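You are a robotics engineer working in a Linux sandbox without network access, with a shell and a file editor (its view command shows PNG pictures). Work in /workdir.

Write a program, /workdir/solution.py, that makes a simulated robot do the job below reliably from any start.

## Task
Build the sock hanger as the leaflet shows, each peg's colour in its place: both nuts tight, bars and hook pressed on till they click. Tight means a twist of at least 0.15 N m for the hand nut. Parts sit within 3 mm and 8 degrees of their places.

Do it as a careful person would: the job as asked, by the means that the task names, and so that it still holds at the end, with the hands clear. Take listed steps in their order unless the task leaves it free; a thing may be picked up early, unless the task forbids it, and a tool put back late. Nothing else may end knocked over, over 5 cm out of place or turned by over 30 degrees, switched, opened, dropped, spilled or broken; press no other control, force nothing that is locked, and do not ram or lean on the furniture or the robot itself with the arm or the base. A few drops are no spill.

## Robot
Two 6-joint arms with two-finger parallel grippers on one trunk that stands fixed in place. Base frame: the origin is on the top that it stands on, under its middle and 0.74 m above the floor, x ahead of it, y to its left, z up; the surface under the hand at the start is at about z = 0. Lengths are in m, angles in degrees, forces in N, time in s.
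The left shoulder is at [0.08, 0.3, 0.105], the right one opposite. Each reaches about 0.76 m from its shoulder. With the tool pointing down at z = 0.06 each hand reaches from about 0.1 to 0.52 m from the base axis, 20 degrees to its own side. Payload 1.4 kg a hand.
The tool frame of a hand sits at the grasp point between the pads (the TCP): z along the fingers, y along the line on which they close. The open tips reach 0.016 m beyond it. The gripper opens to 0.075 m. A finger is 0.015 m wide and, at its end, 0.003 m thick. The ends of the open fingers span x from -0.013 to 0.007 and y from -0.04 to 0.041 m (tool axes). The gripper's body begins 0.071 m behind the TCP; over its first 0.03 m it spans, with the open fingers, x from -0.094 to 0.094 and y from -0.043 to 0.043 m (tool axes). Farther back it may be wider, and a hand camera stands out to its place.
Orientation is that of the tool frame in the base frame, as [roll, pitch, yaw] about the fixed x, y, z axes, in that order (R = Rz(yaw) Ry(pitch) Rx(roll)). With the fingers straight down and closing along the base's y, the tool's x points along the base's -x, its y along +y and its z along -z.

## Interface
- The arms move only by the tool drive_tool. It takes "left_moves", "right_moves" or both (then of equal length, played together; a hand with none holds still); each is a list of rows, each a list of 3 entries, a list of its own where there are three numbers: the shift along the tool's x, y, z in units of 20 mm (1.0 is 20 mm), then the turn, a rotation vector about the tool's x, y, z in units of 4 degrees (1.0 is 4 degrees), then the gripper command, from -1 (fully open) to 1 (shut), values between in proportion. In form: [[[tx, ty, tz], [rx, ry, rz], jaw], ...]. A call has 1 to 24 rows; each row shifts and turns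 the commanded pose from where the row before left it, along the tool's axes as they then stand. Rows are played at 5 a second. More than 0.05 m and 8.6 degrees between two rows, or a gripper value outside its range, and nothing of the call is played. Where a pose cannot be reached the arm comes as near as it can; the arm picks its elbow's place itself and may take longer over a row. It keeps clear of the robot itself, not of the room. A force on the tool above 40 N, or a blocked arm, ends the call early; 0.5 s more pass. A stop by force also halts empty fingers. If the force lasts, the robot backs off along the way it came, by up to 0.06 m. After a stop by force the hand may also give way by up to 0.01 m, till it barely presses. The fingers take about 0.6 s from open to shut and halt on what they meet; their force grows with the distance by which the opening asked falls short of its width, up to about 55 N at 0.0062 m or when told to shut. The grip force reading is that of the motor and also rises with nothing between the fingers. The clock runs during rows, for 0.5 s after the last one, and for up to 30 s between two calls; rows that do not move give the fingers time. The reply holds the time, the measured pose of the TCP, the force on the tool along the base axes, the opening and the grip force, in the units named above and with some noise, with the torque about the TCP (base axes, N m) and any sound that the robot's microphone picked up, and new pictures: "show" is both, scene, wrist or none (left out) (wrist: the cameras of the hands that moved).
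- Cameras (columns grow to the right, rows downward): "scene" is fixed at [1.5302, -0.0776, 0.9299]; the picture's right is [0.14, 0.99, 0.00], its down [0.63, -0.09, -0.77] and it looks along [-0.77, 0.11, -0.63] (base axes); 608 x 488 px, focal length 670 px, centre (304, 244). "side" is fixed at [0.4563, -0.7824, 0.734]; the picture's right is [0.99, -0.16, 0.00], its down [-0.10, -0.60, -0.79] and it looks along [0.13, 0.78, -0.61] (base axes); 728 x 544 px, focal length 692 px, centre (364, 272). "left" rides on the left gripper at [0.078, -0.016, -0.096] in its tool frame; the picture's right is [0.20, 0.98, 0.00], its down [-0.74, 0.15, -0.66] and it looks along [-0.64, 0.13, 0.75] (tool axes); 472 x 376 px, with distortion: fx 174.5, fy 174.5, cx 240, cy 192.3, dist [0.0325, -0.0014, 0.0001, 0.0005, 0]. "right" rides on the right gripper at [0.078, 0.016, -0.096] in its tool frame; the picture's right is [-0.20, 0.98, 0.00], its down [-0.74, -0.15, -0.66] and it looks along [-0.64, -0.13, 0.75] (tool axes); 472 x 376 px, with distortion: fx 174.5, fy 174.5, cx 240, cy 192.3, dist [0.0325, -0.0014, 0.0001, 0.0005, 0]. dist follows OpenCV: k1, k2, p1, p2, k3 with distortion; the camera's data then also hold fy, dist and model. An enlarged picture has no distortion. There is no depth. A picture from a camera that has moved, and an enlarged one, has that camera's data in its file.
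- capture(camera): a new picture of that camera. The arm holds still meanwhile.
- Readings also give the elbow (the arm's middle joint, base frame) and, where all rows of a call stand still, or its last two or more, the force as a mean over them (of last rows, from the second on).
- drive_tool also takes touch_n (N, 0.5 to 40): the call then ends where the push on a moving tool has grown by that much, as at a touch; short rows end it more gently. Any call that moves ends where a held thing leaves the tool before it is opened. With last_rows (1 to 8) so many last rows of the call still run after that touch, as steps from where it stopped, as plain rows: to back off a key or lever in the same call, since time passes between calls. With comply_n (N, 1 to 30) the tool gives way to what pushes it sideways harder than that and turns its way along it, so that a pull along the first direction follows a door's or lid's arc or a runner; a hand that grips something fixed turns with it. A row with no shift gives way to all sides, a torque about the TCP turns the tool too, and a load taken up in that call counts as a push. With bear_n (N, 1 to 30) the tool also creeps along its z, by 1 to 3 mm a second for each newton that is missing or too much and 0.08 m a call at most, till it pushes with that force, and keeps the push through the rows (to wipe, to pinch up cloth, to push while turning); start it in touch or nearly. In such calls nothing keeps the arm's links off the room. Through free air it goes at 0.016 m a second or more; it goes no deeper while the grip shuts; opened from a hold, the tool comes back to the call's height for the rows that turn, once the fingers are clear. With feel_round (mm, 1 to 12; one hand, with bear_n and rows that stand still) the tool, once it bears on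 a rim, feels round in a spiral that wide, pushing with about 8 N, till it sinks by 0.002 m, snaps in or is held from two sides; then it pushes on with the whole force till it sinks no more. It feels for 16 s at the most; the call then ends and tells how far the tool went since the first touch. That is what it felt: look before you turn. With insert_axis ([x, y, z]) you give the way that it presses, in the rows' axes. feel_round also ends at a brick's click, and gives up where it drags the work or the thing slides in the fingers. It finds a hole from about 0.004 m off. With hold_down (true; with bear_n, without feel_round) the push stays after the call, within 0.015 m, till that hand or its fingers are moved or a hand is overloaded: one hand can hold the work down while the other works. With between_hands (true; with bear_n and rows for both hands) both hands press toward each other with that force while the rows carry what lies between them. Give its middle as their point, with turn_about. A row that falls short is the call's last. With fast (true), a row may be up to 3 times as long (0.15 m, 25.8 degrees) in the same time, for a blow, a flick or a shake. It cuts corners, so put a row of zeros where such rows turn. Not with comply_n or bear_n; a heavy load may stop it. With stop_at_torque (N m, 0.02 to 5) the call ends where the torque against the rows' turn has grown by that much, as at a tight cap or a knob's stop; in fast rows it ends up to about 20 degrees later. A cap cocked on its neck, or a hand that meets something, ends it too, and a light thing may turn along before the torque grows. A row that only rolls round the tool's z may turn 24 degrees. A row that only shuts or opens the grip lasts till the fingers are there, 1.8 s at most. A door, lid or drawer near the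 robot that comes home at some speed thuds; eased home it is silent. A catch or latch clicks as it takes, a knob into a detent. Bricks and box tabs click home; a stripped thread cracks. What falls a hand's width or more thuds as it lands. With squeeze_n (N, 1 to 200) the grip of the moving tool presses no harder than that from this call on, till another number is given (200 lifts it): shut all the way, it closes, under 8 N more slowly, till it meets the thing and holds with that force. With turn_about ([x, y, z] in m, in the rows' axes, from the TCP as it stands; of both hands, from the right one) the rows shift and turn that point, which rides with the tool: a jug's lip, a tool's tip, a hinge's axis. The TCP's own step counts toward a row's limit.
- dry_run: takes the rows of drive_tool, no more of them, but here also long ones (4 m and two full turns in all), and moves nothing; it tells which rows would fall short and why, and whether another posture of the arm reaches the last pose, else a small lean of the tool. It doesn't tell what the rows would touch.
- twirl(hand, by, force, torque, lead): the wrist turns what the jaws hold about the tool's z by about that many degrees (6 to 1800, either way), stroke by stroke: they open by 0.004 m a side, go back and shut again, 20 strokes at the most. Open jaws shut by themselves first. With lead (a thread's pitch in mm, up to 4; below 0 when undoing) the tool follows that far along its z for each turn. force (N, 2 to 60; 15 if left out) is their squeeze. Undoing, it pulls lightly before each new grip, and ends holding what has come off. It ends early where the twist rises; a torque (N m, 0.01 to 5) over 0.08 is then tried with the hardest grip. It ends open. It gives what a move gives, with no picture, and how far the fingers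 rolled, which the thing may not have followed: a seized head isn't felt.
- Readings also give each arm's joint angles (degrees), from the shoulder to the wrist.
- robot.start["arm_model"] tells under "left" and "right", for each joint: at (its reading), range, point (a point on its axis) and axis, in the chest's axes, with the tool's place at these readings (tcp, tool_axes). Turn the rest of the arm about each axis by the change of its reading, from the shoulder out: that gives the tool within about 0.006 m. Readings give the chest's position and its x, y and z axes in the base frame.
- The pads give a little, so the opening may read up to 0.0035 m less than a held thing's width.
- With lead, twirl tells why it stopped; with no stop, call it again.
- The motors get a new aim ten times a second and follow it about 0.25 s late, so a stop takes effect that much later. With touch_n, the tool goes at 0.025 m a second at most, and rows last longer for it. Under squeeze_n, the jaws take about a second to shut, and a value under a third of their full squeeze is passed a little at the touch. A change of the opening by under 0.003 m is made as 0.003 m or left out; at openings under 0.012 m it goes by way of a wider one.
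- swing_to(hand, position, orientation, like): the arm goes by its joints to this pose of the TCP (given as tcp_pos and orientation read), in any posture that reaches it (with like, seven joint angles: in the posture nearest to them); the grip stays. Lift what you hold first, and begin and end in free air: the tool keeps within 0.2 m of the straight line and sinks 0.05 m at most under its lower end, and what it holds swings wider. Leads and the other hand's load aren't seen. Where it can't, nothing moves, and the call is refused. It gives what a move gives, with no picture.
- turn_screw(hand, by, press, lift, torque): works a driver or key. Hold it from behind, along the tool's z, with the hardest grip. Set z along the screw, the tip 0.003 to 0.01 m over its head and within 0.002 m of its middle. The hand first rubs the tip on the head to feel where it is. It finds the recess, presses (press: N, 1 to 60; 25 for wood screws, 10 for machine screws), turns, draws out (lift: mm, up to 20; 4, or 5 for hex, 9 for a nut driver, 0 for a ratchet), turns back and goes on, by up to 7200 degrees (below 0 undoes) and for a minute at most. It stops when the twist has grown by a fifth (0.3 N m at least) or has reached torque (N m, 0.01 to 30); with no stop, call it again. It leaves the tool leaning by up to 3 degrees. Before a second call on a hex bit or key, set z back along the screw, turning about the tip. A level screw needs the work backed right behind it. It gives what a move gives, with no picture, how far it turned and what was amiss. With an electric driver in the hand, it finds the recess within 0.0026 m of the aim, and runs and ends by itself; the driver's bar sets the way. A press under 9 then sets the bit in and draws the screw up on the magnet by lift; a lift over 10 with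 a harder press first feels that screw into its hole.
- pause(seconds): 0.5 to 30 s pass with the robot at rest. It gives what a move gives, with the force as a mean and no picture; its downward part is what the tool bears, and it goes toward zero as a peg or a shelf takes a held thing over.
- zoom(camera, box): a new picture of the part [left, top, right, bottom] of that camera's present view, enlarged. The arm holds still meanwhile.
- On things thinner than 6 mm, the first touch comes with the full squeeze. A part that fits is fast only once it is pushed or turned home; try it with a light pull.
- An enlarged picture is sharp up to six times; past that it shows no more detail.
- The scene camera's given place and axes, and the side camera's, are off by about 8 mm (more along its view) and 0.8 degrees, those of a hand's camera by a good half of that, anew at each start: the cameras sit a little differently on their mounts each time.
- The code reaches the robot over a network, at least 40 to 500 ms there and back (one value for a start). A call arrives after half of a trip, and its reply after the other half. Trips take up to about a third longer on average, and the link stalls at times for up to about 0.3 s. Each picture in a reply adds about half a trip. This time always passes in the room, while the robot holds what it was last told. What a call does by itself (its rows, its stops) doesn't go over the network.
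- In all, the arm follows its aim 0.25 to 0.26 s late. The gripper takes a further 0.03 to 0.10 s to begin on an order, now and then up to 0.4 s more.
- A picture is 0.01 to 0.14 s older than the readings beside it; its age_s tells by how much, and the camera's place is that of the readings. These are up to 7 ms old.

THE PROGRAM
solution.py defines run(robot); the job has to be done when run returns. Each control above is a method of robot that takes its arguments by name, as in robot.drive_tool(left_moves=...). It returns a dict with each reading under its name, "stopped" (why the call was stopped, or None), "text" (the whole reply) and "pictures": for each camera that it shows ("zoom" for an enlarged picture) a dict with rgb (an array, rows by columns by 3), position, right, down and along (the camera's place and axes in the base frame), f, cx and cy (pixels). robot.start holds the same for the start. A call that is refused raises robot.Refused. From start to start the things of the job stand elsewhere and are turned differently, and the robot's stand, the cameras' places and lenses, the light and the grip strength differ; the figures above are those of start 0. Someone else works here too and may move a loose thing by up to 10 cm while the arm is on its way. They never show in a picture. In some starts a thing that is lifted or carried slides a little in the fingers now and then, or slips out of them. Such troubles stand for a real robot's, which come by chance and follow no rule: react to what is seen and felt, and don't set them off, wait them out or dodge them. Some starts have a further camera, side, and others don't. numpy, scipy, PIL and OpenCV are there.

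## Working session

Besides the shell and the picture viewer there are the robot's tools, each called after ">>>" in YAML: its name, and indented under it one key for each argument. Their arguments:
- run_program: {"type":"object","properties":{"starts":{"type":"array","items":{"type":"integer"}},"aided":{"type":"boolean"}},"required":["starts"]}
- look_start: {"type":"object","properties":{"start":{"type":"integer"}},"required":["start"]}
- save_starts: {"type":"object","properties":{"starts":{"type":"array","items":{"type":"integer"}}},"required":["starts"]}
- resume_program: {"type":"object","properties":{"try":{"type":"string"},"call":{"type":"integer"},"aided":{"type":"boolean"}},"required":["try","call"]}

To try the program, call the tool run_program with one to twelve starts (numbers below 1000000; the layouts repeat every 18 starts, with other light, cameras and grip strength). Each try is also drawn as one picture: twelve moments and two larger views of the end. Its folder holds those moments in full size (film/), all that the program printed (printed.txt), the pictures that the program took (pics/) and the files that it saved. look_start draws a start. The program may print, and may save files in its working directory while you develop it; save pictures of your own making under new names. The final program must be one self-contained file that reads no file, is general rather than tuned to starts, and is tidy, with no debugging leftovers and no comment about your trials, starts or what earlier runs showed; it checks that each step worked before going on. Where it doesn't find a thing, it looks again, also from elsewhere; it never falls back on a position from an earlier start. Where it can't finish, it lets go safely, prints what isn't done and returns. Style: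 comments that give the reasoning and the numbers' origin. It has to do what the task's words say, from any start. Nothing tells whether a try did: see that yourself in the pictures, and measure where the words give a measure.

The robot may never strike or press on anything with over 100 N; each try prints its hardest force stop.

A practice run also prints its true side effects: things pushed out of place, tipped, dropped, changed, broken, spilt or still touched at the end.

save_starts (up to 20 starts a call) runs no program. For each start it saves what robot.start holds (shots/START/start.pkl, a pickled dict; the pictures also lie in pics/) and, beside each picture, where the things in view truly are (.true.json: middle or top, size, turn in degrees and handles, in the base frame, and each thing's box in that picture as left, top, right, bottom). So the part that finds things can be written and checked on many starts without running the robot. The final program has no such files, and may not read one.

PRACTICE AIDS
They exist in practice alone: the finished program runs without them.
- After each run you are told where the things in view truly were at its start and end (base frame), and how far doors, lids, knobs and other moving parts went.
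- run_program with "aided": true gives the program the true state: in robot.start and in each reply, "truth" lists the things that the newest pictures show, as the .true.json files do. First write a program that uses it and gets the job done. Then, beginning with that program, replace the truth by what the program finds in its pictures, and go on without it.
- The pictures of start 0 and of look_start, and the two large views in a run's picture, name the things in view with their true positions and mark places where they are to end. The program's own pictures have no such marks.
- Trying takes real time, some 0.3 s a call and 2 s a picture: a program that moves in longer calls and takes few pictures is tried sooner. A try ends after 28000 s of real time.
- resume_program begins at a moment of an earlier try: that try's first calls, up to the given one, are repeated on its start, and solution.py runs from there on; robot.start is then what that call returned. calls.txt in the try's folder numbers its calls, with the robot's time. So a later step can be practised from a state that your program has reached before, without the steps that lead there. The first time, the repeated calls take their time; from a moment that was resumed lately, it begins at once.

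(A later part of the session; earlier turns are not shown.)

```bash
cd /workdir; cat dev/flip.py; cat dev/sim.py | head -60; cat src/60_arm.py
```

```text
exec(open('/workdir/dev/sim.py').read())
LAST=[]
def say(*a): LAST[:]=a
def setup(n,done=1):
    c=cell(n); c.leaflet_home=c.leaflet.T.copy(); c.leaflet.T=PARK.copy()
    c.stand.insert(0, Frame(c.tray.T.copy(), shape=CORNERS_SHAPE, name='corners'))
    nuts=c.named('nut',c.tray); nuts[0].T=pose(pos=(.02,.1,.008)); nuts[1].T=pose(pos=(0,-.1,.008))
    bars=c.named('bar',c.tray); X=(-135,-80,80,135)
    for b,x in zip(bars[:done],X): b.parent=c.spine; b.T=shift(x*MM)
    return c,bars[done],stations(c.spine,places(X[done],0,0),TENON_HEIGHT,[3])
def tilt(T): return round(math.degrees(math.acos(-T[2,2]))),round(math.degrees(math.atan2(T[1,2],T[0,2])))
if __name__=='__main__':
    rng=np.random.default_rng(int(sys.argv[1])); OLD=len(sys.argv)>3
    for k in range(int(sys.argv[2])):
        n=int(rng.integers(18)); done=int(rng.integers(4)); c,bar,ends=setup(n,done)
        if k==0:
            c,bar,ends=setup(6,1); bar.T=inv(KIT)@pose(rot_z(116*DEG)@rot_y(math.pi),(.25,-.071,.014))
        elif k%2: bar.T=pose(rot_z(rng.normal()*6*DEG)@rot_y(math.pi),(rng.uniform(.22,.225+.04*done),rng.normal()*.01,.034))
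        else:
            sp=c.spots('bar',rot_y(math.pi)); bar.T=sp[rng.integers(len(sp))].goal.copy()
        t=time.process_time(); w=c.righting(bar,ends)
        print(n,done,(bar.T[:3,3]*1e3).round(),round(yaw_of(bar.T)/DEG),'%.1fs'%(time.process_time()-t),'NONE' if len(w)==1 else (type(w[4]).__name__,getattr(w[4],'pitch',''),getattr(w[4],'slope',''),LAST[2:]),flush=True)
"""Offline cell with the known layout, no robot."""
exec(open('/workdir/dev/env.py').read())
LEAF=pickle.load(open('/workdir/dev/leaflets.pkl','rb'))
ROW=[['blue','yellow','yellow','blue','blue'],['yellow','red','blue','yellow','red']]
def kp(u,v,z,heading,tilt,roll=0): return KIT@pose(pointing(heading*DEG,tilt*DEG,roll*DEG),np.array([u,v,z])*MM)
class R0:
    class Refused(Exception): pass
def cell(n):
    r=R0(); r.start=pickle.load(open(f'/workdir/shots/{n}/start.pkl','rb')); c=(globals().get("Job") or Handling)(r)
    c.tray=c.add('tray',KIT.copy()); c.spine=c.add('spine',at(0,0,88))
    for i in range(4): c.add('bar',at(222.7+41*i,0,20))
    for r in (0,1):
        for i in range(5): c.add(ROW[r][i],at(RACK_ROWS[r],46*(i-2),76))
    c.add('nut',at(30,100,8)); c.add('nut',at(-30,100,8)); c.add('post',at(-335.3,55,8,90)); c.add('hook',at(-335.2,-85,8))
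    for t in c.things[1:]: t.T=inv(KIT)@t.T; t.parent=c.tray
    v=LEAF[n%18]; c.leaflet=c.add('leaflet',(v if isinstance(v,np.ndarray) else v[0]).copy())
    for a in c.arms: put(a,c.HOME[a.side])
    return c
def put(a,q,w=None):
    q=a.joints(q) if np.ndim(q)==2 else q
    a.q=a.reading_for(q); a.q=a.reading_for(q); a.place()
    if w is not None:
        a.width=w
        for f,s in zip(a.fingers,(-1,1)): f.T=shift(y=s*w/2)
def who(c,a,q,w,load=None):
    S=c.scene(); g0=c.gaps(a,q[None],w,ignore=S,load=load,reach=.03).min(); out={'own':round(g0*1e3,1)} if g0<.0299 else {}
    for b in S:
        g=c.gaps(a,q[None],w,ignore=[x for x in S if x is not b],load=load,reach=.03).min()
        if g<g0-1e-6: out[b.name+str(S.index(b))]=round(g*1e3,1)
    return {k:float(v) for k,v in out.items()}
PARK=pose(rot_z(11*DEG),(0.152,0.568,0))@shift(y=.085)


# ---------------------------------------------------------------- the arms

class Trouble(Exception):
    """A step did not work out."""

    def report(self):
        print(f'Trying again, as {self}.')


class Camera:
    def __init__(self, name, picture, frame):
        self.name, self.frame = name, frame
        self.f, self.centre = picture['f'], np.array([picture['cx'], picture['cy']])
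        self.size = np.array(np.shape(picture['rgb'])[1::-1])

    def box_round(self, points):
        """The part of the picture that holds these points, in the picture's own shape."""
        local = apply(inv(self.frame.world()), points)
        pixels = np.clip(self.centre + self.f * local[:, :2] / np.maximum(local[:, 2:], 0.01), 0, self.size)
        half = self.size / 2 * np.clip(np.max(np.ptp(pixels, axis=0) / self.size), 1 / 6, 1)
        middle = np.clip((pixels.min(0) + pixels.max(0)) / 2, half, self.size - half)
        return [int(round(v)) for v in (*(middle - half), *(middle + half))]


class Arm:
    """Joint vectors come in three kinds: as aimed (`aim`), as read (`q`), and as they truly are.
    Friction parts the first two; offsets, sag and play part the last two."""

    STIFFNESS = np.array([80, 80, 80, 10, 10, 10])  # N m a radian, from pressing on the mat
    MASSES = np.array([1.3, 0.85, 0.8, 0.8])  # kg, rough: the three links and the hand
    # How far a joint's aim is ahead of it, when it comes to rest going back and going forth.
    LAG = np.array([[-0.25, -1.3, -0.7, -0.64, -0.37, -0.25], [0.25, 0.75, 0.42, 0.22, 0.31, 0.25]]) * DEG
    BAND = (LAG[1] - LAG[0]) / 2
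    SCATTER = np.array([0.1, 0.13, 0.4, 0.38, 0.1, 0.1]) * DEG  # how much that differs from move to move
    # The errors that the pictures reveal: the base's pose and, for each joint, its offset, its sag for each N m,
    # its gear's slack, and what is left over near one posture. Their sizes are from fits of the hand to pictures.
    BASE, OFFSET, SAG, SLACK, PLAY = (slice(i, i + 6) for i in range(0, 30, 6))
    SLACK_SIZE = np.array([0.135, 0.01, 0.01, 0.01, 0.06, 0.05]) * DEG  # weight takes it up in the middle joints
    PLAY_SIZE = np.array([0.1, 0.15, 0.2, 0.3, 0.25, 0.25]) * DEG
    ERROR_SIZES = np.r_[np.array([14, 8, 4]) * MM, np.array([0.4, 0.5, 1]) * DEG, np.array([0.5, 0.7, 0.7, 3, 1.8, 2.8]) * DEG,
                        np.array([0.01, 0.1, 0.15, 0.8, 0.8, 0.8]) * DEG, 0.5 * SLACK_SIZE, PLAY_SIZE]

    def __init__(self, robot, side):
        start, self.robot, self.side = robot.start, robot, side
        self.kin = Kinematics(start['arm_model'][side], start['chest position'])
        if side == 'right':
            self.kin.low[0] = -48 * DEG  # any farther, the hand is past the table's edge, among things that aren't mapped
        self.errors, self.slack = np.zeros(30), np.zeros(6)
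        self.errors[self.SLACK] = self.SLACK_SIZE
        self.errors[self.SAG] = np.array([0, 0.1, 0.15, 0.6, 0.6, 0.6]) * DEG
        self.lag, self.lag_var = self.LAG.copy(), np.tile(0.3 * self.BAND, (2, 1)) ** 2

        self.hand = Frame(self.tool_reading(start), name=side)
        self.told_mount = inv(self.hand.T) @ camera_pose(start['pictures'][side])
        self.camera = Camera(side, start['pictures'][side], Frame(self.told_mount.copy(), spread(5, 0.5), self.hand))
        self.palm = Frame(np.eye(4), None, self.hand, palm_shape(self.told_mount), 'palm')
        self.palm_skin = self.palm.shape.skin(16 * MM)
        self.extremes = np.concatenate([self.palm.shape.solids[0].corners[4:], self.palm.shape.solids[-1].corners[::2]])
        self.fingers = [Frame(np.eye(4), None, self.hand, FINGER_SHAPES[s], 'finger') for s in (-1, 1)]
        self.links = [Frame(np.eye(4), shape=shape, name='link') for shape in LINK_SHAPES]
        self.foot = Frame(shift(*self.kin.base), shape=FOOT_SHAPE, name='foot')
        self.aim, self.jaw, self.load, self.held = None, -1.0, None, 0.0
        self.bear()

        # The hand is degrees off its reading; yet pointing down straight ahead, its tips are off by millimetres only.
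        self.q = self.seen_at = self.kin.joints(self.hand.T) * (0, 1, 1, 1, 0, 0)
        cov, rates = np.diag(self.ERROR_SIZES ** 2), self.error_rates()[:3]
        at_tips = rates @ cov @ rates.T + (7 * MM) ** 2 * np.eye(3)
        self.cov = self.first_cov = cov - cov @ rates.T @ np.linalg.solve(at_tips, rates @ cov)
        self.strayed = 0.0
        self.read(start)

    def bodies(self):
        return [self.palm] + self.fingers + self.links

    # --- where the hand truly is

    def bear(self, force=(0, 0, 0), point=(0, 0, 0)):
        """From now on the joints are aimed so as to stand a force (base axes) at a point of the tool."""
        self.outer = np.array(force, float), np.array(point, float)

    def outer_torques(self, q):
        force, point = self.outer
        return force @ self.kin.jacobian(q, apply(self.kin.tool(q), point))[:3]

    def strength(self, q, point):
        """How hard a point of the tool can press down. A joint that is aimed 23 degrees past its place
        counts as blocked, and the robot stops at 40 N, which its reading reaches some newtons early."""
        levers = self.kin.jacobian(q, apply(self.kin.tool(q), point))[2]
        return min(34.0, 20 * DEG / np.abs(levers / self.STIFFNESS).max())

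    def torques(self, q):
        """What the arm's weight and the outer force put on each joint."""
        T, points, axes = self.kin.chain(q)
        centres = np.r_[(points[1:4] + points[2:5]) / 2, [apply(T, (-0.035, 0, -0.1))]]
        weights = np.einsum('jk,jmk->jm', axes, np.cross(centres - points[:, None], -9.81 * UP)) * self.MASSES
        return np.sum(weights * (np.arange(4) >= np.array([0, 0, 1, 2, 3, 3])[:, None]), 1) + self.outer_torques(q)

    def bend(self, q, way=0):
        """True joints less read ones. In its gear's slack a joint lags the way that it last went."""
        return (self.errors[self.OFFSET] + self.errors[self.PLAY] + self.errors[self.SAG] * self.torques(q)
                - self.errors[self.SLACK] * np.where(way, way, self.slack))

    def base(self):
        return step_pose(shift(*self.kin.base), self.errors[self.BASE]) @ shift(*-self.kin.base)

    def joints(self, tools=None):
        """True joints for true tool poses (the present one if left out)."""
        return self.kin.joints(inv(self.base()) @ (self.hand.T if tools is None else tools))

    def reading_for(self, true, way=0):
        return true - self.bend(true - self.bend(self.q), way)

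    def error_rates(self):
        """How the hand moves, along its own axes, with each of the errors."""
        true = self.q + self.bend(self.q)
        T, J = self.kin.tool(true), self.kin.jacobian(true)
        base = np.eye(6)
        base[:3, 3:] = np.cross(np.eye(3), T[:3, 3] - self.kin.base).T
        return np.kron(np.eye(2), T[:3, :3].T) @ np.c_[base, J, J * self.torques(self.q), -J * self.slack, J]

    def set_joints(self, q):
        # What the other errors leave over holds for some 20 degrees round the posture of the last look.
        strayed = max(self.strayed, np.abs(q - self.seen_at).max())
        scale = np.ones(30)
        scale[self.PLAY] = kept = math.exp((self.strayed - strayed) / (20 * DEG))
        moved = np.abs(q - self.q).max() > 0.1 * DEG
        self.errors, self.cov, self.strayed = self.errors * scale, self.cov * np.outer(scale, scale), strayed
        self.cov[self.PLAY, self.PLAY] += np.diag(self.PLAY_SIZE ** 2) * (1 - kept ** 2 + 0.04 * moved)
        self.slack = np.clip(self.slack + (q - self.q) / self.SLACK_SIZE, -1, 1)
        self.q = q
        self.place()

    def place(self):
        T, points, axes = self.kin.chain(self.q + self.bend(self.q))
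        H = self.error_rates()
        self.hand.T, self.hand.cov = self.base() @ T, H @ self.cov @ H.T + spread(0.05, 0.02)
        for link, a, b in zip(self.links, points[1:], points[2:]):
            link.T = self.base() @ pose(np.c_[np.cross(axes[1], unit(b - a)), axes[1], unit(b - a)], a)

    def learn_place(self, before, cov):
        """Takes a fitted pose of the hand (it was thought at `before`) into the errors."""
        gain = self.cov @ self.error_rates().T @ np.linalg.inv(self.hand.cov)
        fitted = self.hand.T
        self.cov = self.cov - gain @ (self.hand.cov - cov) @ gain.T
        self.errors = self.errors + gain @ pose_step(before, fitted)
        self.place()
        self.errors[self.PLAY] += np.nan_to_num(self.joints(fitted) - self.joints())
        self.seen_at, self.strayed = self.q, 0.0
        self.place()

    def trust(self, cov):
        self.cov = cov
        self.place()

    def tool_reading(self, reply):
        angles = Rotation.from_euler('xyz', reply[self.side + '_orientation'], degrees=True)
        return pose(angles.as_matrix(), reply[self.side + '_tcp_pos'])

    def read(self, reply):
        # The tool's pose is told ten times finer than the joint angles are.
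        q = self.kin.joints(self.tool_reading(reply))
        told = self.kin.from_reading(reply[self.side + '_joint angles'])
        self.set_joints(q if np.all(np.abs(q - told) < 0.5 * DEG) else told)
        self.width, self.force = reply[self.side + '_grip_width'], np.array(reply[self.side + '_wrist_force'])
        for finger, side in zip(self.fingers, (-1, 1)):
            finger.T = shift(y=side * self.width / 2)

    # --- the arm as an obstacle

    def skin(self, opening):
        return np.concatenate([self.palm_skin] + [FINGER_SKINS[s] + (0, s * opening / 2, 0) for s in (-1, 1)])

    def layout(self, joints):
        """Tool poses, and points along the links, for a batch of true joints."""
        tools, points, _ = self.kin.chain(joints)
        parts = np.linspace(0, 1, 6)[:, None, None, None]
        along = points[:, 1:4] + parts * (points[:, 2:5] - points[:, 1:4])
        return self.base() @ tools, apply(self.base(), np.moveaxis(along, 0, 1).reshape(len(tools), -1, 3))

    # --- moving

    def raised(self, T, height):
        """A tool pose lifted by the shoulder alone. Unlike a straight lift, this is never out of reach."""
        out, base = unit((apply(T, -TCP_FROM_WRIST) - self.kin.base) * (1, 1, 0)), shift(*self.kin.base)
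        return base @ pose(rot_exp(np.cross(out, UP) * height / (out @ (T[:3, 3] - self.kin.base)))) @ inv(base) @ T

    def hover(self, T, back=8 * MM):
        """Where the open fingers are clear of what they hold at T; a finger that is underneath has to be drawn out."""
        return T @ shift(z=-0.03) if abs(T[2, 1]) > 0.45 else self.raised(T @ shift(z=-back), 0.022)

    def aim_for(self, q, way=0):
        """The aim that brings the readings to q, for joints that come moving this way (-1, 0 or 1)."""
        back, forth = self.lag
        return q + (back + forth + way * (forth - back)) / 2 - self.outer_torques(q) / self.STIFFNESS

    def learn_lag(self, before, way):
        """Each joint that was sent one way shows how far it trails that way (a Kalman filter for each)."""
        self.lag_var += min(1.0, 0.003 + np.abs(self.q - before).max() / (60 * DEG)) * (0.15 * self.BAND) ** 2
        if self.aim is not None:
            gain = self.lag_var / (self.lag_var + self.SCATTER ** 2) * (np.array([[-1], [1]]) == way)
            miss = np.clip(self.aim - self.aim_for(self.q, way), -3 * self.SCATTER, 3 * self.SCATTER)
            self.lag = np.clip(self.lag + gain * miss, self.LAG - self.BAND, self.LAG + self.BAND)
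            self.lag_var *= 1 - gain

    def swing(self, aim):
        """Sets the joints' aim outright, whatever it was before."""
        T = self.kin.tool(aim)
        reply = self.robot.swing_to(hand=self.side, position=T[:3, 3].tolist(), like=self.kin.to_reading(aim),
                                    orientation=Rotation.from_matrix(T[:3, :3]).as_euler('xyz', degrees=True).tolist())
        self.aim = aim
        return self.took(reply)

    def regain_aim(self):
        """Rows start from the aim, so a lost one is set anew; failing that, it is close to the readings."""
        if self.aim is None:
            with contextlib.suppress(self.robot.Refused):
                self.swing(self.aim_for(self.q))
        if self.aim is None:
            self.aim = self.aim_for(self.q)

    def took(self, reply):
        self.read(reply)
        if reply['stopped'] or any(key.startswith(self.side + ' hand out of reach') for key in reply):
            self.aim = None  # the robot has changed the aim, and doesn't tell to what
        if self.load is not None and ('left the tool' in str(reply['stopped']) or self.width < min(2 * MM, self.held - MM)):
            part, self.load = self.load, None
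            part.T, part.parent = part.world(), ROOM
            self.bear()
            raise Trouble(f'the {part} slipped from the fingers')
        return reply

    def nudge(self, T, free=True):
        """One step to a tool pose, each joint aimed past its mark by what friction holds back.
        A joint that is right already is aimed at its place, where friction keeps it."""
        true = self.joints(T)
        if self.kin.margin(true) < -6 * DEG:
            raise Trouble(f'out of the {self.side} arm\'s reach')
        before, step = self.q, self.reading_for(true) - self.q
        way = np.sign(step) * (np.abs(step) > 0.3 * self.SCATTER)
        try:
            reply = self.swing(self.aim_for(self.reading_for(true, way), way))
        except self.robot.Refused as refusal:
            raise Trouble(f'the {self.side} arm would not move ({refusal})')
        self.learn_lag(before, way * free)
        return reply

    def settle(self, T, within=1.5 * MM, tries=6):
        """Nudges till the TCP is this close to a pose along each axis; every step scatters a little."""
        for _ in range(tries):
            turn = np.linalg.norm(pose_step(self.hand.T, T)[3:])
            if np.all(np.abs(T[:3, 3] - self.hand.T[:3, 3]) < within) and turn < 1.5 * DEG:
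                break
            self.nudge(T)

    def play(self, aims, **options):
        """Plays joint aims as rows, halving steps that are too long for one; the present aim holds still."""
        self.regain_aim()
        aims = list(aims)
        while True:
            tools = self.kin.tool(np.array([self.aim] + aims))
            steps = [np.round(pose_step(a, b), 9) for a, b in zip(tools, tools[1:])]
            long = [np.linalg.norm(s[:3]) > 0.049 or np.linalg.norm(s[3:]) > 8.5 * DEG for s in steps]
            if not any(long):
                break
            i = long.index(True)
            aims.insert(i, (([self.aim] + aims)[i] + aims[i]) / 2)
        rows = [[(s[:3] / 0.02).tolist(), (s[3:] / (4 * DEG)).tolist(), float(self.jaw)] for s in steps]
        for first in range(0, len(rows), 24):
            try:
                reply = self.robot.drive_tool(**{self.side + '_moves': rows[first:first + 24]}, **options)
            except self.robot.Refused as refusal:
                raise Trouble(f'the {self.side} arm would not move ({refusal})')
            self.aim = aims[:first + 24][-1]
            self.took(reply)
            if self.aim is None:
                break
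        return reply

    def follow(self, path, pace=1.0, free=True, **options):
        """Goes along a dense path of true joints, easing in and out; at pace 1, a row is 3/4 of the longest allowed.
        Only a `free` move, which touches nothing, shows how far the joints trail."""
        tools = self.kin.tool(path)
        steps = np.array([pose_step(a, b) for a, b in zip(tools, tools[1:])])
        cost = np.maximum(np.linalg.norm(steps[:, :3], axis=1) / 0.038, np.linalg.norm(steps[:, 3:], axis=1) / (6.5 * DEG))
        done = np.r_[0, np.cumsum(np.maximum(cost, np.abs(np.diff(path, axis=0)).max(1) / (9 * DEG)) + 1e-9)] / pace
        count = 2
        while True:
            speed = np.minimum(1, np.minimum(0.45 * np.arange(1, count + 1), 0.3 * np.arange(count, 0, -1)))
            if speed.sum() >= done[-1]:
                break
            count += 1
        marks = np.cumsum(speed) / speed.sum() * done[-1]
        before, way, aims = self.q, np.zeros(6), []
        stuck = before
        for true in np.transpose([np.interp(marks, done, column) for column in path.T]):
            want = self.reading_for(true)
            way = np.where(np.abs(want - stuck) > 0.15 * DEG, np.sign(want - stuck), way)
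            stuck = np.where(np.abs(want - stuck) > 0.15 * DEG, want, stuck)
            aims.append(np.clip(self.aim_for(self.reading_for(true, way), way), self.kin.low, self.kin.high))
        reply = self.play(aims, **options)
        self.slack = np.where(way, way, self.slack)
        self.place()
        self.learn_lag(before, way * free)
        return reply

    def line(self, A, B):
        """True joints along the straight way between two tool poses."""
        step = pose_step(A, B)
        count = int(max(np.linalg.norm(step[:3]) / 0.012, np.linalg.norm(step[3:]) / (3 * DEG))) + 2
        return self.joints(np.array([step_pose(A, part * step) for part in np.linspace(0, 1, count)]))

    def slide(self, T, pace=0.6, **options):
        path = self.line(self.hand.T, T)
        if self.kin.margin(path).min() < -6 * DEG:
            raise Trouble(f'out of the {self.side} arm\'s reach')
        return self.follow(path, pace, **options)

    def set_jaws(self, opening, squeeze=None):
        self.jaw = float(np.clip(1 - 2 * opening / FULL_OPENING, -1, 1))
        self.regain_aim()
        return self.play([self.aim], **({'squeeze_n': squeeze} if squeeze else {}))
```

```bash
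cd /workdir; cat src/70_cell.py; cat dev/hooks.py; cat dev/e29.py
```

```text
# ---------------------------------------------------------------- the workplace

def cube(middle, half):
    return np.asarray(middle) + np.array(list(np.ndindex(2, 2, 2))) * 2 * np.asarray(half) - half


def spaced(path, step):
    """The same path of joints in even steps."""
    done = np.r_[0, np.cumsum(np.linalg.norm(np.diff(path, axis=0) * (1, 1, 1, 0.6, 0.6, 0.4), axis=1) + 1e-9)]
    marks = np.linspace(0, done[-1], int(done[-1] / step) + 3)
    return np.transpose([np.interp(marks, done, column) for column in path.T])


def relaxed(path, faults):
    """Bends a path, like a taut string, away from where it has faults (Gauss-Newton)."""
    for turn in range(26):
        path = spaced(path, max(5 - 0.17 * turn, 2.2 - 0.02 * turn) * DEG)
        trials = path[1:-1, None] + 0.002 * np.eye(7, 6, -1)
        miss = faults(trials.reshape(-1, 6)).reshape(len(trials), 7, -1) + 4 * MM
        if turn > 15 and miss.max() < 2.5 * MM:
            break
        weight = (miss[:, :1] > 0) / np.sqrt(1 + np.sum(miss[:, :1] > 0, 2, keepdims=True))
        rates = (miss[:, 1:] - miss[:, :1]) / 0.002 * weight
        bend = np.diff(np.eye(len(path)), 2, axis=0)
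        tension = 0.002 * np.kron(bend.T @ bend + 0.01 * np.eye(len(path)), np.eye(6))[6:-6, 6:-6]
        pull = (rates @ (miss[:, :1] * weight).transpose(0, 2, 1)).ravel() + 0.002 * (bend.T @ bend @ path)[1:-1].ravel()
        step = np.linalg.solve(block_diag(*(rates @ rates.transpose(0, 2, 1))) + tension + 0.001 * np.eye(len(pull)), pull)
        path[1:-1] -= np.clip(step, -5 * DEG, 5 * DEG).reshape(-1, 6)
    return path


class Cell:
    """All that is known of the workplace, with the means to look at it and to move in it."""

    # Postures in which an arm is well out of the other one's way.
    HOME = {'left': np.array([-6, -25, 75, 76, 0, 0]) * DEG, 'right': np.array([-45, 20, 55, 80, 0, 0]) * DEG}

    def __init__(self, robot):
        self.robot, pictures = robot, robot.start['pictures']
        self.arms = [Arm(robot, side) for side in ('left', 'right')]
        self.fixed = [Camera(name, pictures[name], Frame(camera_pose(pictures[name]), spread((8, 8, 14), 0.8)))
                      for name in ('scene', 'side') if name in pictures]
        self.stand = [Frame(np.eye(4), shape=TRUNK_SHAPE, name='trunk')] + [arm.foot for arm in self.arms]
        self.things, self.random = [], np.random.default_rng(0)
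        self.missed = []  # things that are being looked for, and may yet be where they were

    def add(self, name, T, parent=ROOM):
        self.things.append(Frame(T, None, parent, SHAPES[name], name))
        return self.things[-1]

    def other(self, arm):
        return self.arms[arm is self.arms[0]]

    def kit(self):
        return [thing for thing in self.things if thing.name != 'leaflet']

    def scene(self):
        return self.things + self.stand + [body for arm in self.arms for body in arm.bodies()]

    # --- looking

    def snap(self, camera, points=None):
        """An enlarged picture of the region that holds these points (the whole view if left out)."""
        arm = next((arm for arm in self.arms if arm.camera is camera), None)
        if arm and crook(arm.q) < 40 * DEG:
            self.robot.pause(seconds=0.8)  # an outstretched arm quivers after a move
        box = [0, 0, *map(int, camera.size)] if points is None else camera.box_round(points)
        picture = self.robot.zoom(camera=camera.name, box=box)['pictures']['zoom']
        if arm:
            q = arm.kin.joints(camera_pose(picture) @ inv(arm.told_mount))
            arm.set_joints(q if np.all(np.abs(q - arm.q) < 2 * DEG) else arm.q)
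        return View(picture, camera.frame)

    def refit_tray(self):
        """The tray slides a little under side loads, and more if something catches on it."""
        region = apply(self.tray.T, cube((0, 0, 0.06), (0.3, 0.12, 0.06)))
        views = [self.snap(camera, region) for camera in self.fixed]
        for doubt, tries in ((4, 1), (15, 4), (40, 6)):
            self.tray.cov = standing(doubt, doubt / 4)
            fit = Fit(views, self.kit(), self.scene(), [self.tray]).solve(tries)
            say('tray', pose_step(fit.priors[0], self.tray.T) * MMD)
            if fit.agrees():
                return
            fit.undo()

    def fit(self, shots, free, bodies, attempts=4):
        """Takes pictures (each shot is a camera and a region), and fits the `free` frames to them, and with
        these the cameras and hands concerned. If the views don't bear that out, it waits till all is still
        and tries harder with new ones, then looks whether the tray has slid, then doubts the hands."""
        views = [self.snap(*shot) for shot in shots]
        eyes = [view.eye for view in views]
        arms = {arm: arm.cov for arm in self.arms if any(arm.hand in frame.chain() for frame in eyes + bodies)}
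        free = [arm.hand for arm in arms] + [camera.frame for camera in self.fixed if camera.frame in eyes] + free
        unsure = any(np.trace(arm.hand.cov[:3, :3]) > (8 * MM) ** 2 for arm in arms)
        for attempt in range(attempts if arms else 2):
            if attempt == 1:
                self.robot.pause(seconds=1.5)
                views = [self.snap(*shot) for shot in shots]
            if attempt == 2:
                self.refit_tray()
            if attempt == 3:
                views = views + [self.snap(arm.camera) for arm in arms if arm.camera.frame in eyes]
                for arm in arms:
                    arm.trust(arm.cov + arm.first_cov)
            fit = Fit(views, bodies, self.scene(), free).solve(5 if attempt or unsure else 1)
            if fit.agrees():
                return fit
            fit.undo()
        for arm, cov in arms.items():
            arm.trust(cov)
        return fit

    def keep(self, fit, body=None, least=0.4):
        """Undoes a fit that is not borne out or doesn't show the body. Else the hands and the fixed cameras
        are calibrated by it, though not beyond some tenths of a millimetre, as the shapes have their faults."""
        if not (fit.agrees() and fit.shows(body, least)):
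            fit.undo()
            return False
        for arm in self.arms:
            if arm.hand in fit.free:
                info = np.linalg.inv(fit.cov_of(arm.hand) + spread(0.25, 0.1)) + 0.02 * np.linalg.inv(arm.hand.cov)
                arm.learn_place(fit.priors[fit.free.index(arm.hand)], np.linalg.inv(info))
        for camera in self.fixed:
            if camera.frame in fit.free:
                camera.frame.cov = fit.cov_of(camera.frame) + spread((0.3, 0.3, 1), 0.02)
        return True

    def find_mount(self, arm):
        """The fingers, open and nearly shut, show where the camera truly sits on the hand."""
        tip = cube((-0.02, 0, -0.012), (0.032, 0.014, 0.034))
        for opening in (FULL_OPENING, 0.02):
            arm.set_jaws(opening)
            tips = np.concatenate([apply(finger.world(), tip) for finger in arm.fingers])
            fit = Fit([self.snap(arm.camera, tips)], arm.fingers, self.scene(), [arm.camera.frame]).solve()
            if fit.support()[0] < 0.4:
                fit.undo()
                return False
            arm.camera.frame.cov = fit.cov + spread(0.4, 0.1)
        return True

    # --- moving

    def gaps(self, arm, joints, opening, ignore=(), load=None, reach=0.03):
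        """The gap from each point of an arm and its load to all else, for a batch of true joints."""
        tools, links = arm.layout(joints)
        skin = arm.skin(opening)
        if load is not None:
            skin = np.r_[skin, apply(load.T, SKINS[load.name])]
        points = skin @ tools[:, :3, :3].transpose(0, 2, 1) + tools[:, None, :3, 3]
        shoulder, upper = links[:, :1], unit(links[:, 3:4] - links[:, :1])
        along = np.clip(np.sum((points - shoulder) * upper, 2, keepdims=True), 0, UPPER_ARM)
        own = np.linalg.norm(points - shoulder - along * upper, axis=2) - LINK_RADIUS - 8 * MM
        of_skin = np.minimum(np.minimum(points[..., 2], own), reach)
        of_links = np.full(links.shape[:2], reach + LINK_RADIUS)
        low, high = points.min(1), points.max(1)
        for body in self.scene() + self.missed:
            if body in ignore or body is arm.load or body in arm.bodies():
                continue
            T = body.world()
            corners = apply(T, cube(body.shape.middle, (body.shape.high - body.shape.low) / 2))
            near = np.nonzero(np.all((high > corners.min(0) - reach) & (low < corners.max(0) + reach), 1))[0]
            if len(near):
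                of_skin[near] = np.minimum(of_skin[near], body.shape.gap(apply(inv(T), points[near]), reach))
            if body.name == 'corners' or (body is not arm.foot and corners[:, 2].max() > 0.135):
                of_links = np.minimum(of_links, body.shape.gap(apply(inv(T), links), reach + LINK_RADIUS))
        if load is not None and load.shape.radius > 0.15:  # it moves with the arm, so it may come 1 cm nearer to it
            T = tools @ load.T
            to_load = load.shape.gap((links - T[:, None, :3, 3]) @ T[:, :3, :3], reach + LINK_RADIUS)
            of_links = np.minimum(of_links, to_load + 0.01)
        return np.c_[of_skin, of_links - LINK_RADIUS]

    def route(self, arm, goal, opening, room, lean=math.pi):
        """A path of true joints that keeps `room` from things (near its ends, what these have)
        and leans the hand by no more than `lean`; None if none is found."""
        start = arm.joints()
        ends = np.array([start, goal])
        had, tips = self.gaps(arm, ends, opening, load=arm.load, reach=room), arm.kin.tool(ends)
        least, play = np.minimum(had.min(0) - MM, 4 * MM), min(4 * DEG, *arm.kin.margin(ends))

        def faults(joints):
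            """By how much each demand is missed, in metres or, for angles, as an arc of 0.2 m."""
            tools = arm.kin.tool(joints)
            away = np.linalg.norm(tools[:, None, :3, 3] - tips[:, :3, 3], axis=2)
            need = np.minimum(room, (had.min(1) - 4 * MM + 0.12 * away).min(1))
            leaning = np.arccos(np.clip((tools[:, :3, :3] @ tips[0, 2, :3])[:, 2], -1, 1))
            return np.c_[np.maximum(need[:, None], least) - self.gaps(arm, joints, opening, load=arm.load, reach=room + 6 * MM),
                         0.2 * (leaning - lean), 0.2 * (play - 2 * DEG - arm.kin.margin(joints))]

        # Drawing the shoulder back raises the hand from any posture. Plain arches come first, then bent
        # ones, which may miss the demands by a little more each time.
        arches = [np.array([start, start - back, goal - back, goal]) for back in np.outer((0, 6, 12, 22), np.eye(6)[1] * DEG)]
        for k, arch in enumerate(arches + arches[::-1]):
            path = spaced(arch if k < len(arches) else relaxed(arch, faults), 1.5 * DEG)
            allowed = max(MM, (k - 3) * max(1.2 * MM, 0.13 * had.min()))
            if all(faults(path[i::5]).max() < allowed for i in range(min(5, len(path)))):
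                return path
        return None

    def draw_back(self, arm):
        """Draws a load out from under things, level and toward the wrist, if that way is free."""
        T = shift(*-0.06 * unit((arm.hand.T[:3, 2] + 0.3 * (arm.hand.T[:3, 3] - arm.kin.base)) * (1, 1, 0))) @ arm.hand.T
        path = arm.line(arm.hand.T, T)
        if arm.load is None or arm.kin.margin(path).min() <= 0 or self.gaps(arm, path[1:], arm.width, load=arm.load).min() <= MM:
            return False
        arm.slide(T, 0.4)
        return True

    def travel(self, arm, T, opening=None, pace=1.0, room=0.018, lean=math.pi):
        """Goes round things to a tool pose or a posture. The room allows for an arm that cuts corners."""
        goal = arm.joints(T) if np.ndim(T) == 2 else T
        if arm.kin.margin(goal) < -3 * DEG:
            raise Trouble(f'out of the {arm.side} arm\'s reach')
        for attempt in range(4):
            path = self.route(arm, goal, max(arm.width, opening or 0), room, lean)
            if path is not None:
                break
            if attempt == 3 or not self.draw_back(arm):
                raise Trouble(f'no free way for the {arm.side} arm')
        if opening is not None:
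            arm.jaw = 1 - 2 * opening / FULL_OPENING
        ahead = path
        for _ in range(3):
            stopped = arm.follow(ahead, pace)['stopped']
            if not stopped:
                return
            # A laden arm can trail so far that it counts as blocked. If it meets no force, it goes on more slowly.
            at, pace = np.abs(path - arm.joints()).max(1).argmin(), 0.6 * pace
            if 'blocked' not in stopped or np.linalg.norm(arm.force) > 8:
                break
            ahead = np.r_[[arm.joints()], path[at:]]
        if arm.load is not None:  # it goes back the way it came, as there may be nothing under it here
            arm.follow(np.r_[[arm.joints()], path[at::-1]], pace)
        raise Trouble(f'the {arm.side} arm was stopped: {stopped}')

    def rest(self, arm):
        if np.abs(arm.joints() - self.HOME[arm.side]).max() > 3 * DEG:
            self.travel(arm, self.HOME[arm.side])


# ================= DEV HOOKS =================
import pickle,time,traceback
np.set_printoptions(precision=2,suppress=True,linewidth=190)
LOG=[]; FITS=[]; MMD=np.array([1e3]*3+[1/DEG]*3)
KIT=pose(rot_z(-45*DEG),(0.5165,-0.0075,0))
def at(u,v,z,a=0): return KIT@pose(rot_z(a*DEG),np.array([u,v,z])*MM)
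def kp(u,v,z,heading,tilt,roll=0): return KIT@pose(pointing(heading*DEG,tilt*DEG,roll*DEG),np.array([u,v,z])*MM)
class Spy:
    me=None
    def __init__(s,robot): s.r=robot; s.start=robot.start; s.Refused=robot.Refused; s.n=0; s.t=robot.start.get('time',0); s.note={}; Spy.me=s; s.cell=None
    def __getattr__(s,name):
        if name.startswith('__'): raise AttributeError(name)
        f=getattr(s.r,name)
        def g(**kw):
            r=f(**kw); s.n+=1; s.t=r.get('time',s.t)
            rec={k:v for k,v in r.items() if k!='pictures'}
            rec['pictures']={c:{k:v for k,v in p.items() if k!='rgb'} for c,p in (r.get('pictures') or {}).items()}
            for p in (r.get('pictures') or {}).values(): p['call']=s.n
            LOG.append((s.n,name,kw,rec,dict(s.note,wall=time.time())))
            if r.get('stopped'): say('STOPPED',name,r['stopped'])
            extra=[k for k in r if k not in KNOWN and name!='zoom']
            extra=[k for k in extra if not k.startswith('stop')]
            if extra: say('EXTRA',{k:r[k] for k in extra})
            return r
        return g
    def save(s):
        pickle.dump(({k:v for k,v in s.start.items() if k!='pictures'},LOG,FITS),open('log.pkl','wb'))
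KNOWN={'stopped','text','time','pictures','chest position','chest axes','truth'}|{h+'_'+k for h in('left','right') for k in('tcp_pos','orientation','wrist_force','wrist_torque','grip_width','grasp_force','joint angles','elbow','mean force')}|{h+" joints allow a turn about the tool's z of" for h in('left','right')}
LINES=[]
def say(*a):
    LINES.append(f'[{Spy.me.n} {Spy.me.t:.0f}s] '+' '.join(str(x) for x in a))
_vinit=View.__init__
def _vi(self,picture,eye):
    _vinit(self,picture,eye); self.call=picture.get('call',0); self.pic={k:v for k,v in picture.items() if k!='rgb'}
View.__init__=_vi
_solve=Fit.solve
def _fs(self,tries=1):
    t=time.process_time(); _solve(self,tries)
    FITS.append(dict(n=Spy.me.n,views=[(v.call,v.pic,v.eye.world()) for v in self.views],bodies=[(b.name,b.world(),b in self.bodies,b in self.free) for b in self.scene],
        sup={(v.call,self.scene.index(b)):(float(h.mean()) if len(h) else 0,len(h)) for (v,b),h in self.matched.items()},free=[(f.name,f.world(),np.sqrt(np.diag(self.cov_of(f)))) for f in self.free],strayed=self.strayed(),
        arms={a.side:(a.q.copy(),a.hand.T.copy(),a.camera.frame.T.copy(),a.width) for a in Spy.me.cell.arms} if Spy.me.cell else {},cpu=time.process_time()-t,note=dict(Spy.me.note)))
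    st=self.strayed().reshape(-1,6)*MMD
    say('fit',len(FITS)-1,'%.2f/%d'%self.support()+('' if self.agrees() else ' BAD'+str([round(self.support(None,v)[0],2) for v in self.views]))+(' x%d'%tries if tries>1 else ''),' '.join(f'{f.name or "cam"}:{np.linalg.norm(x[:3]):.1f},{np.linalg.norm(x[3:]):.1f}'+('(%.2f/%d)'%self.support(f) if f.shape is not None else '') for f,x in zip(self.free,st)),'cpu%.1f'%FITS[-1]['cpu'])
    return self
Fit.solve=_fs
def guarded(fn,tail=25):
    def run(robot):
        rb=Spy(robot)
        try: fn(rb)
        except Exception: say(traceback.format_exc()[-900:])
        finally:
            rb.save(); open('trace.txt','w').write('\n'.join(LINES)+'\n'); print('\n'.join(LINES[-tail:] if tail else [l for l in LINES if '] fit ' not in l][-12:]))
    return run
ROW=[['blue','yellow','yellow','blue','blue'],['yellow','red','blue','yellow','red']]
def known_survey(rb):
    c=TOP()(rb); rb.cell=c
    c.tray=c.add('tray',KIT.copy()); c.spine=c.add('spine',at(0,0,88))
    for i in range(4): c.add('bar',at(222.7+41*i,0,20))
    for r in (0,1):
        for i in range(5): c.add(ROW[r][i],at(RACK_ROWS[r],46*(i-2),76))
    c.add('nut',at(30,100,8)); c.add('nut',at(-30,100,8)); c.add('post',at(-335.3,55,8,90)); c.add('hook',at(-335.2,-85,8))
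    for t in c.things[1:]: t.T=inv(KIT)@t.T; t.parent=c.tray
    V=[View(rb.start['pictures'][k.name],k.frame) for k in c.fixed]; refs=list(c.things)
    c.leaflet=L=c.add('leaflet',at(-74,-173,0)); L.cov=spread((12,8,.01),(.01,.01,5))
    for v in V: c.keep(Fit([v],refs,c.scene(),[v.eye]).solve())
    best=None
    for a in (-8,-4,0,4,8):
        for u in (-60,-75,-90):
            L.T=at(u,-175,0,a); L.cov=spread((6,6,.01),(.01,.01,2)); f=Fit(V,[L],c.scene(),[L]); _solve(f); s=f.support()[0]
            if best is None or s>best[0]: best=(s,L.T)
    L.T=best[1]; say('leaflet',round(best[0],2),pose_step(KIT,L.T)*MMD)
    return c
def who(c,a,q,w,load=None):
    S=c.scene(); g0=c.gaps(a,q[None],w,ignore=S,load=load,reach=.03).min(); out={'own':round(g0*1e3,1)} if g0<.0299 else {}
    for b in S:
        g=c.gaps(a,q[None],w,ignore=[x for x in S if x is not b],load=load,reach=.03).min()
        if g<g0-1e-6: out[b.name+str(S.index(b))]=round(g*1e3,1)
    return {k:float(v) for k,v in out.items()}
_route=Cell.route
def _rt(self,arm,goal,opening,*a):
    t=time.process_time()
    try:
        r=_route(self,arm,goal,opening,*a)
        for q in (arm.joints(),goal) if r is None else (): say('noroute',q/DEG,who(self,arm,q,opening,arm.load))
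        return r
    finally:
        if time.process_time()-t>2: say('route cpu %.1f'%(time.process_time()-t))
Cell.route=_rt
import io,base64,zlib
def _shared():
    d={'shape:'+k:v for k,v in SHAPES.items()}; d.update({'fs%d'%k:v for k,v in FINGER_SHAPES.items()}); d.update({'ls%d'%k:v for k,v in enumerate(LINK_SHAPES)})
    d.update(foot=FOOT_SHAPE,trunk=TRUNK_SHAPE,robot=Spy.me,room=ROOM,unknown=UNKNOWN_SHAPE); d.update({'cls:'+k:v for k,v in globals().items() if isinstance(v,type) and v.__module__==Cell.__module__}); return d
def checkpoint(c,name):
    ids={id(v):k for k,v in _shared().items()}
    class P(pickle.Pickler):
        def persistent_id(s,o): return ids.get(id(o))
    f=io.BytesIO(); P(f,4).dump((Spy.me.n,c)); open(f'cp_{name}.pkl','wb').write(zlib.compress(f.getvalue())); say('checkpoint',name)
def restore(rb):
    sh=_shared()
    class U(pickle.Unpickler):
        def persistent_load(s,k): return sh[k]
    rb.n,c=U(io.BytesIO(zlib.decompress(base64.b64decode(CHECKPOINT)))).load(); rb.cell=c
    for a in c.arms:
        if len(a.errors)==24:
            C=np.diag(np.r_[np.zeros(18),(.5*a.SLACK_SIZE)**2,np.zeros(6)]); ix=np.r_[0:18,24:30]; C[np.ix_(ix,ix)]=a.cov; a.cov=C; a.errors=np.r_[a.errors[:18],a.SLACK_SIZE,a.errors[18:]]; a.slack=np.zeros(6)
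    c.__class__=TOP()
    for t in c.things[1:]:
        if t.parent is None: t.parent=ROOM
    c.tray.parent=ROOM; c.arms[1].kin.low[0]=-48*DEG
    if not hasattr(c,'leaflet_home'): c.leaflet_home=None
    c.missed=[]
    if not hasattr(c,'fast'): c.fast=set(); c.colours=COLOURS
    if not hasattr(c,'ends'): c.ends={t:[Station(t.parent,pose(rot_z(k*math.pi),t.T[:3,3]*(1,1,t.name!='bar')),.01,.003) for k in (0,1)] for t in c.things if t.parent not in (ROOM,c.tray)}
    for a in c.arms:
        a.held=getattr(a,'held',0); a.extremes=np.concatenate([a.palm.shape.solids[0].corners[4:], a.palm.shape.solids[-1].corners[::2]])
        if not hasattr(a,'first_cov'): a.first_cov=np.diag(a.ERROR_SIZES**2)
        if not hasattr(a,'lag_var'): a.lag,a.lag_var,a.seen_at,a.strayed=a.LAG.copy(),np.tile(0.3*a.BAND,(2,1))**2,a.q,0.0
    if type(rb.r).__name__=='Mock': rb.r.adopt(c)
    return c
def TOP(): return globals().get('Job') or Handling
def names(c,n): return [t for t in c.things if t.name==n]
def truth(rb,name):
    for e in LOG[::-1]:
        if 'truth' in e[3]: return [t for t in e[3]['truth'] if name in str(t.get('name'))]

def tilt(T): return round(math.degrees(math.acos(-T[2,2]))),round(math.degrees(math.atan2(T[1,2],T[0,2]))),(apply(T,(.006,0,.016))*1e3).round()

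def stages(c,first=None,last=None,skip=()):
    N='ready read parked staged loose bars post nut1 nut2 blue yellow red over back hook end'.split(); S=[(n,f) for n,(w,f) in zip(N,c.steps())]
    for n,f in S[N.index(first) if first else 0:N.index(last)+1 if last else None]:
        if n not in skip: t=time.process_time(); f(); checkpoint(c,n); say('cpu',round(time.process_time()-t))
HM=[]
# full run with deliberate drops, to exercise the recovery
def main(rb):
    c=Job(rb); rb.cell=c
    rng=np.random.default_rng(int(abs(sum(rb.start['right_tcp_pos'])*1e5))+SEED); state={'jaw':None,'done':set()}
    P={'bar':.3,'post':.4,'nut':.3,'hook':.7,'blue':.4,'yellow':.4,'red':.4}
    _attach=Handling.attach; _play=Arm.play; _bring=Handling.bring; _tighten=Job.tighten
    def attach(self,arm,part,hold):
        _attach(self,arm,part,hold)
        if id(part) not in state['done'] and rng.random()<P.get(part.name,0):
            state[id(part)]=(arm.hand.T[:3,3].copy(),rng.uniform(*((.05,.13) if part.name in COLOURS else (.025,.1))))
        state['done'].add(id(part))
    class R:
        Refused=rb.Refused
        def __init__(s,k,jaw): s.k,s.jaw=k,jaw
        def swing_to(s,**kw): return rb.swing_to(**kw)
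        def drive_tool(s,**kw):
            for key in kw:
                if key.endswith('_moves'):
                    for row in kw[key][-2:]: row[2]=s.jaw
            return rb.drive_tool(**kw)
    def play(self,aims,**o):
        p=self.load; doom=state.get(id(p)); aims=list(aims)
        if doom and len(aims)>1:
            d=np.linalg.norm((self.base()@self.kin.tool(np.array([q+self.bend(q) for q in aims])))[:,:3,3]-doom[0],axis=1)
            if d.max()>doom[1]:
                k=int(np.argmax(d>doom[1])); del state[id(p)]; jaw=1-2*(self.held+.012)/FULL_OPENING
                self.robot=R(k,jaw)
                try: _play(self,aims[:k+2],**o)
                finally: self.robot=rb
                self.jaw=jaw; self.load=None; p.T,p.parent=p.world(),ROOM; self.bear()
                say('DROP',p.name,round(doom[1]*1e3),(pose_step(c.tray.T,p.T)[:3]*1e3).round())
                raise Trouble(f'the {p.name} was let fall')
        return _play(self,aims,**o)
    def bring(self,parts,ends):
        try: return _bring(self,parts,ends)
        except Trouble as t:
            say('LOST',t)
            if parts[0].name not in COLOURS: raise
    def tighten(self,nut):
        if real: return _tighten(self,nut)
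        self.fast.add(nut)
    real=rng.random()<.5
    Handling.attach,Arm.play,Handling.bring,Job.tighten=attach,play,bring,tighten
    N='ready read parked staged loose bars post nut1 nut2 blue yellow red over back hook end'.split()
    if type(rb.r).__name__=='Mock':
        c=known_survey(rb); c.colours=COLOURS; left,right=c.arms; N=N[2:]
        left.slide(shift(z=0.04) @ left.hand.T); right.slide(shift(0, -0.01, 0.03) @ right.hand.T); c.rest(right)
    for n in N:
        try: stages(c,n,n)
        except Trouble as t:
            say('GAVE UP',n,t)
            if n in('ready','read','parked','loose'): raise
    say('summary',[l.split('] ')[1][:40] for l in LINES if 'DROP' in l or 'LOST' in l or 'GAVE' in l])
SEED=0
run=guarded(main,1)
```

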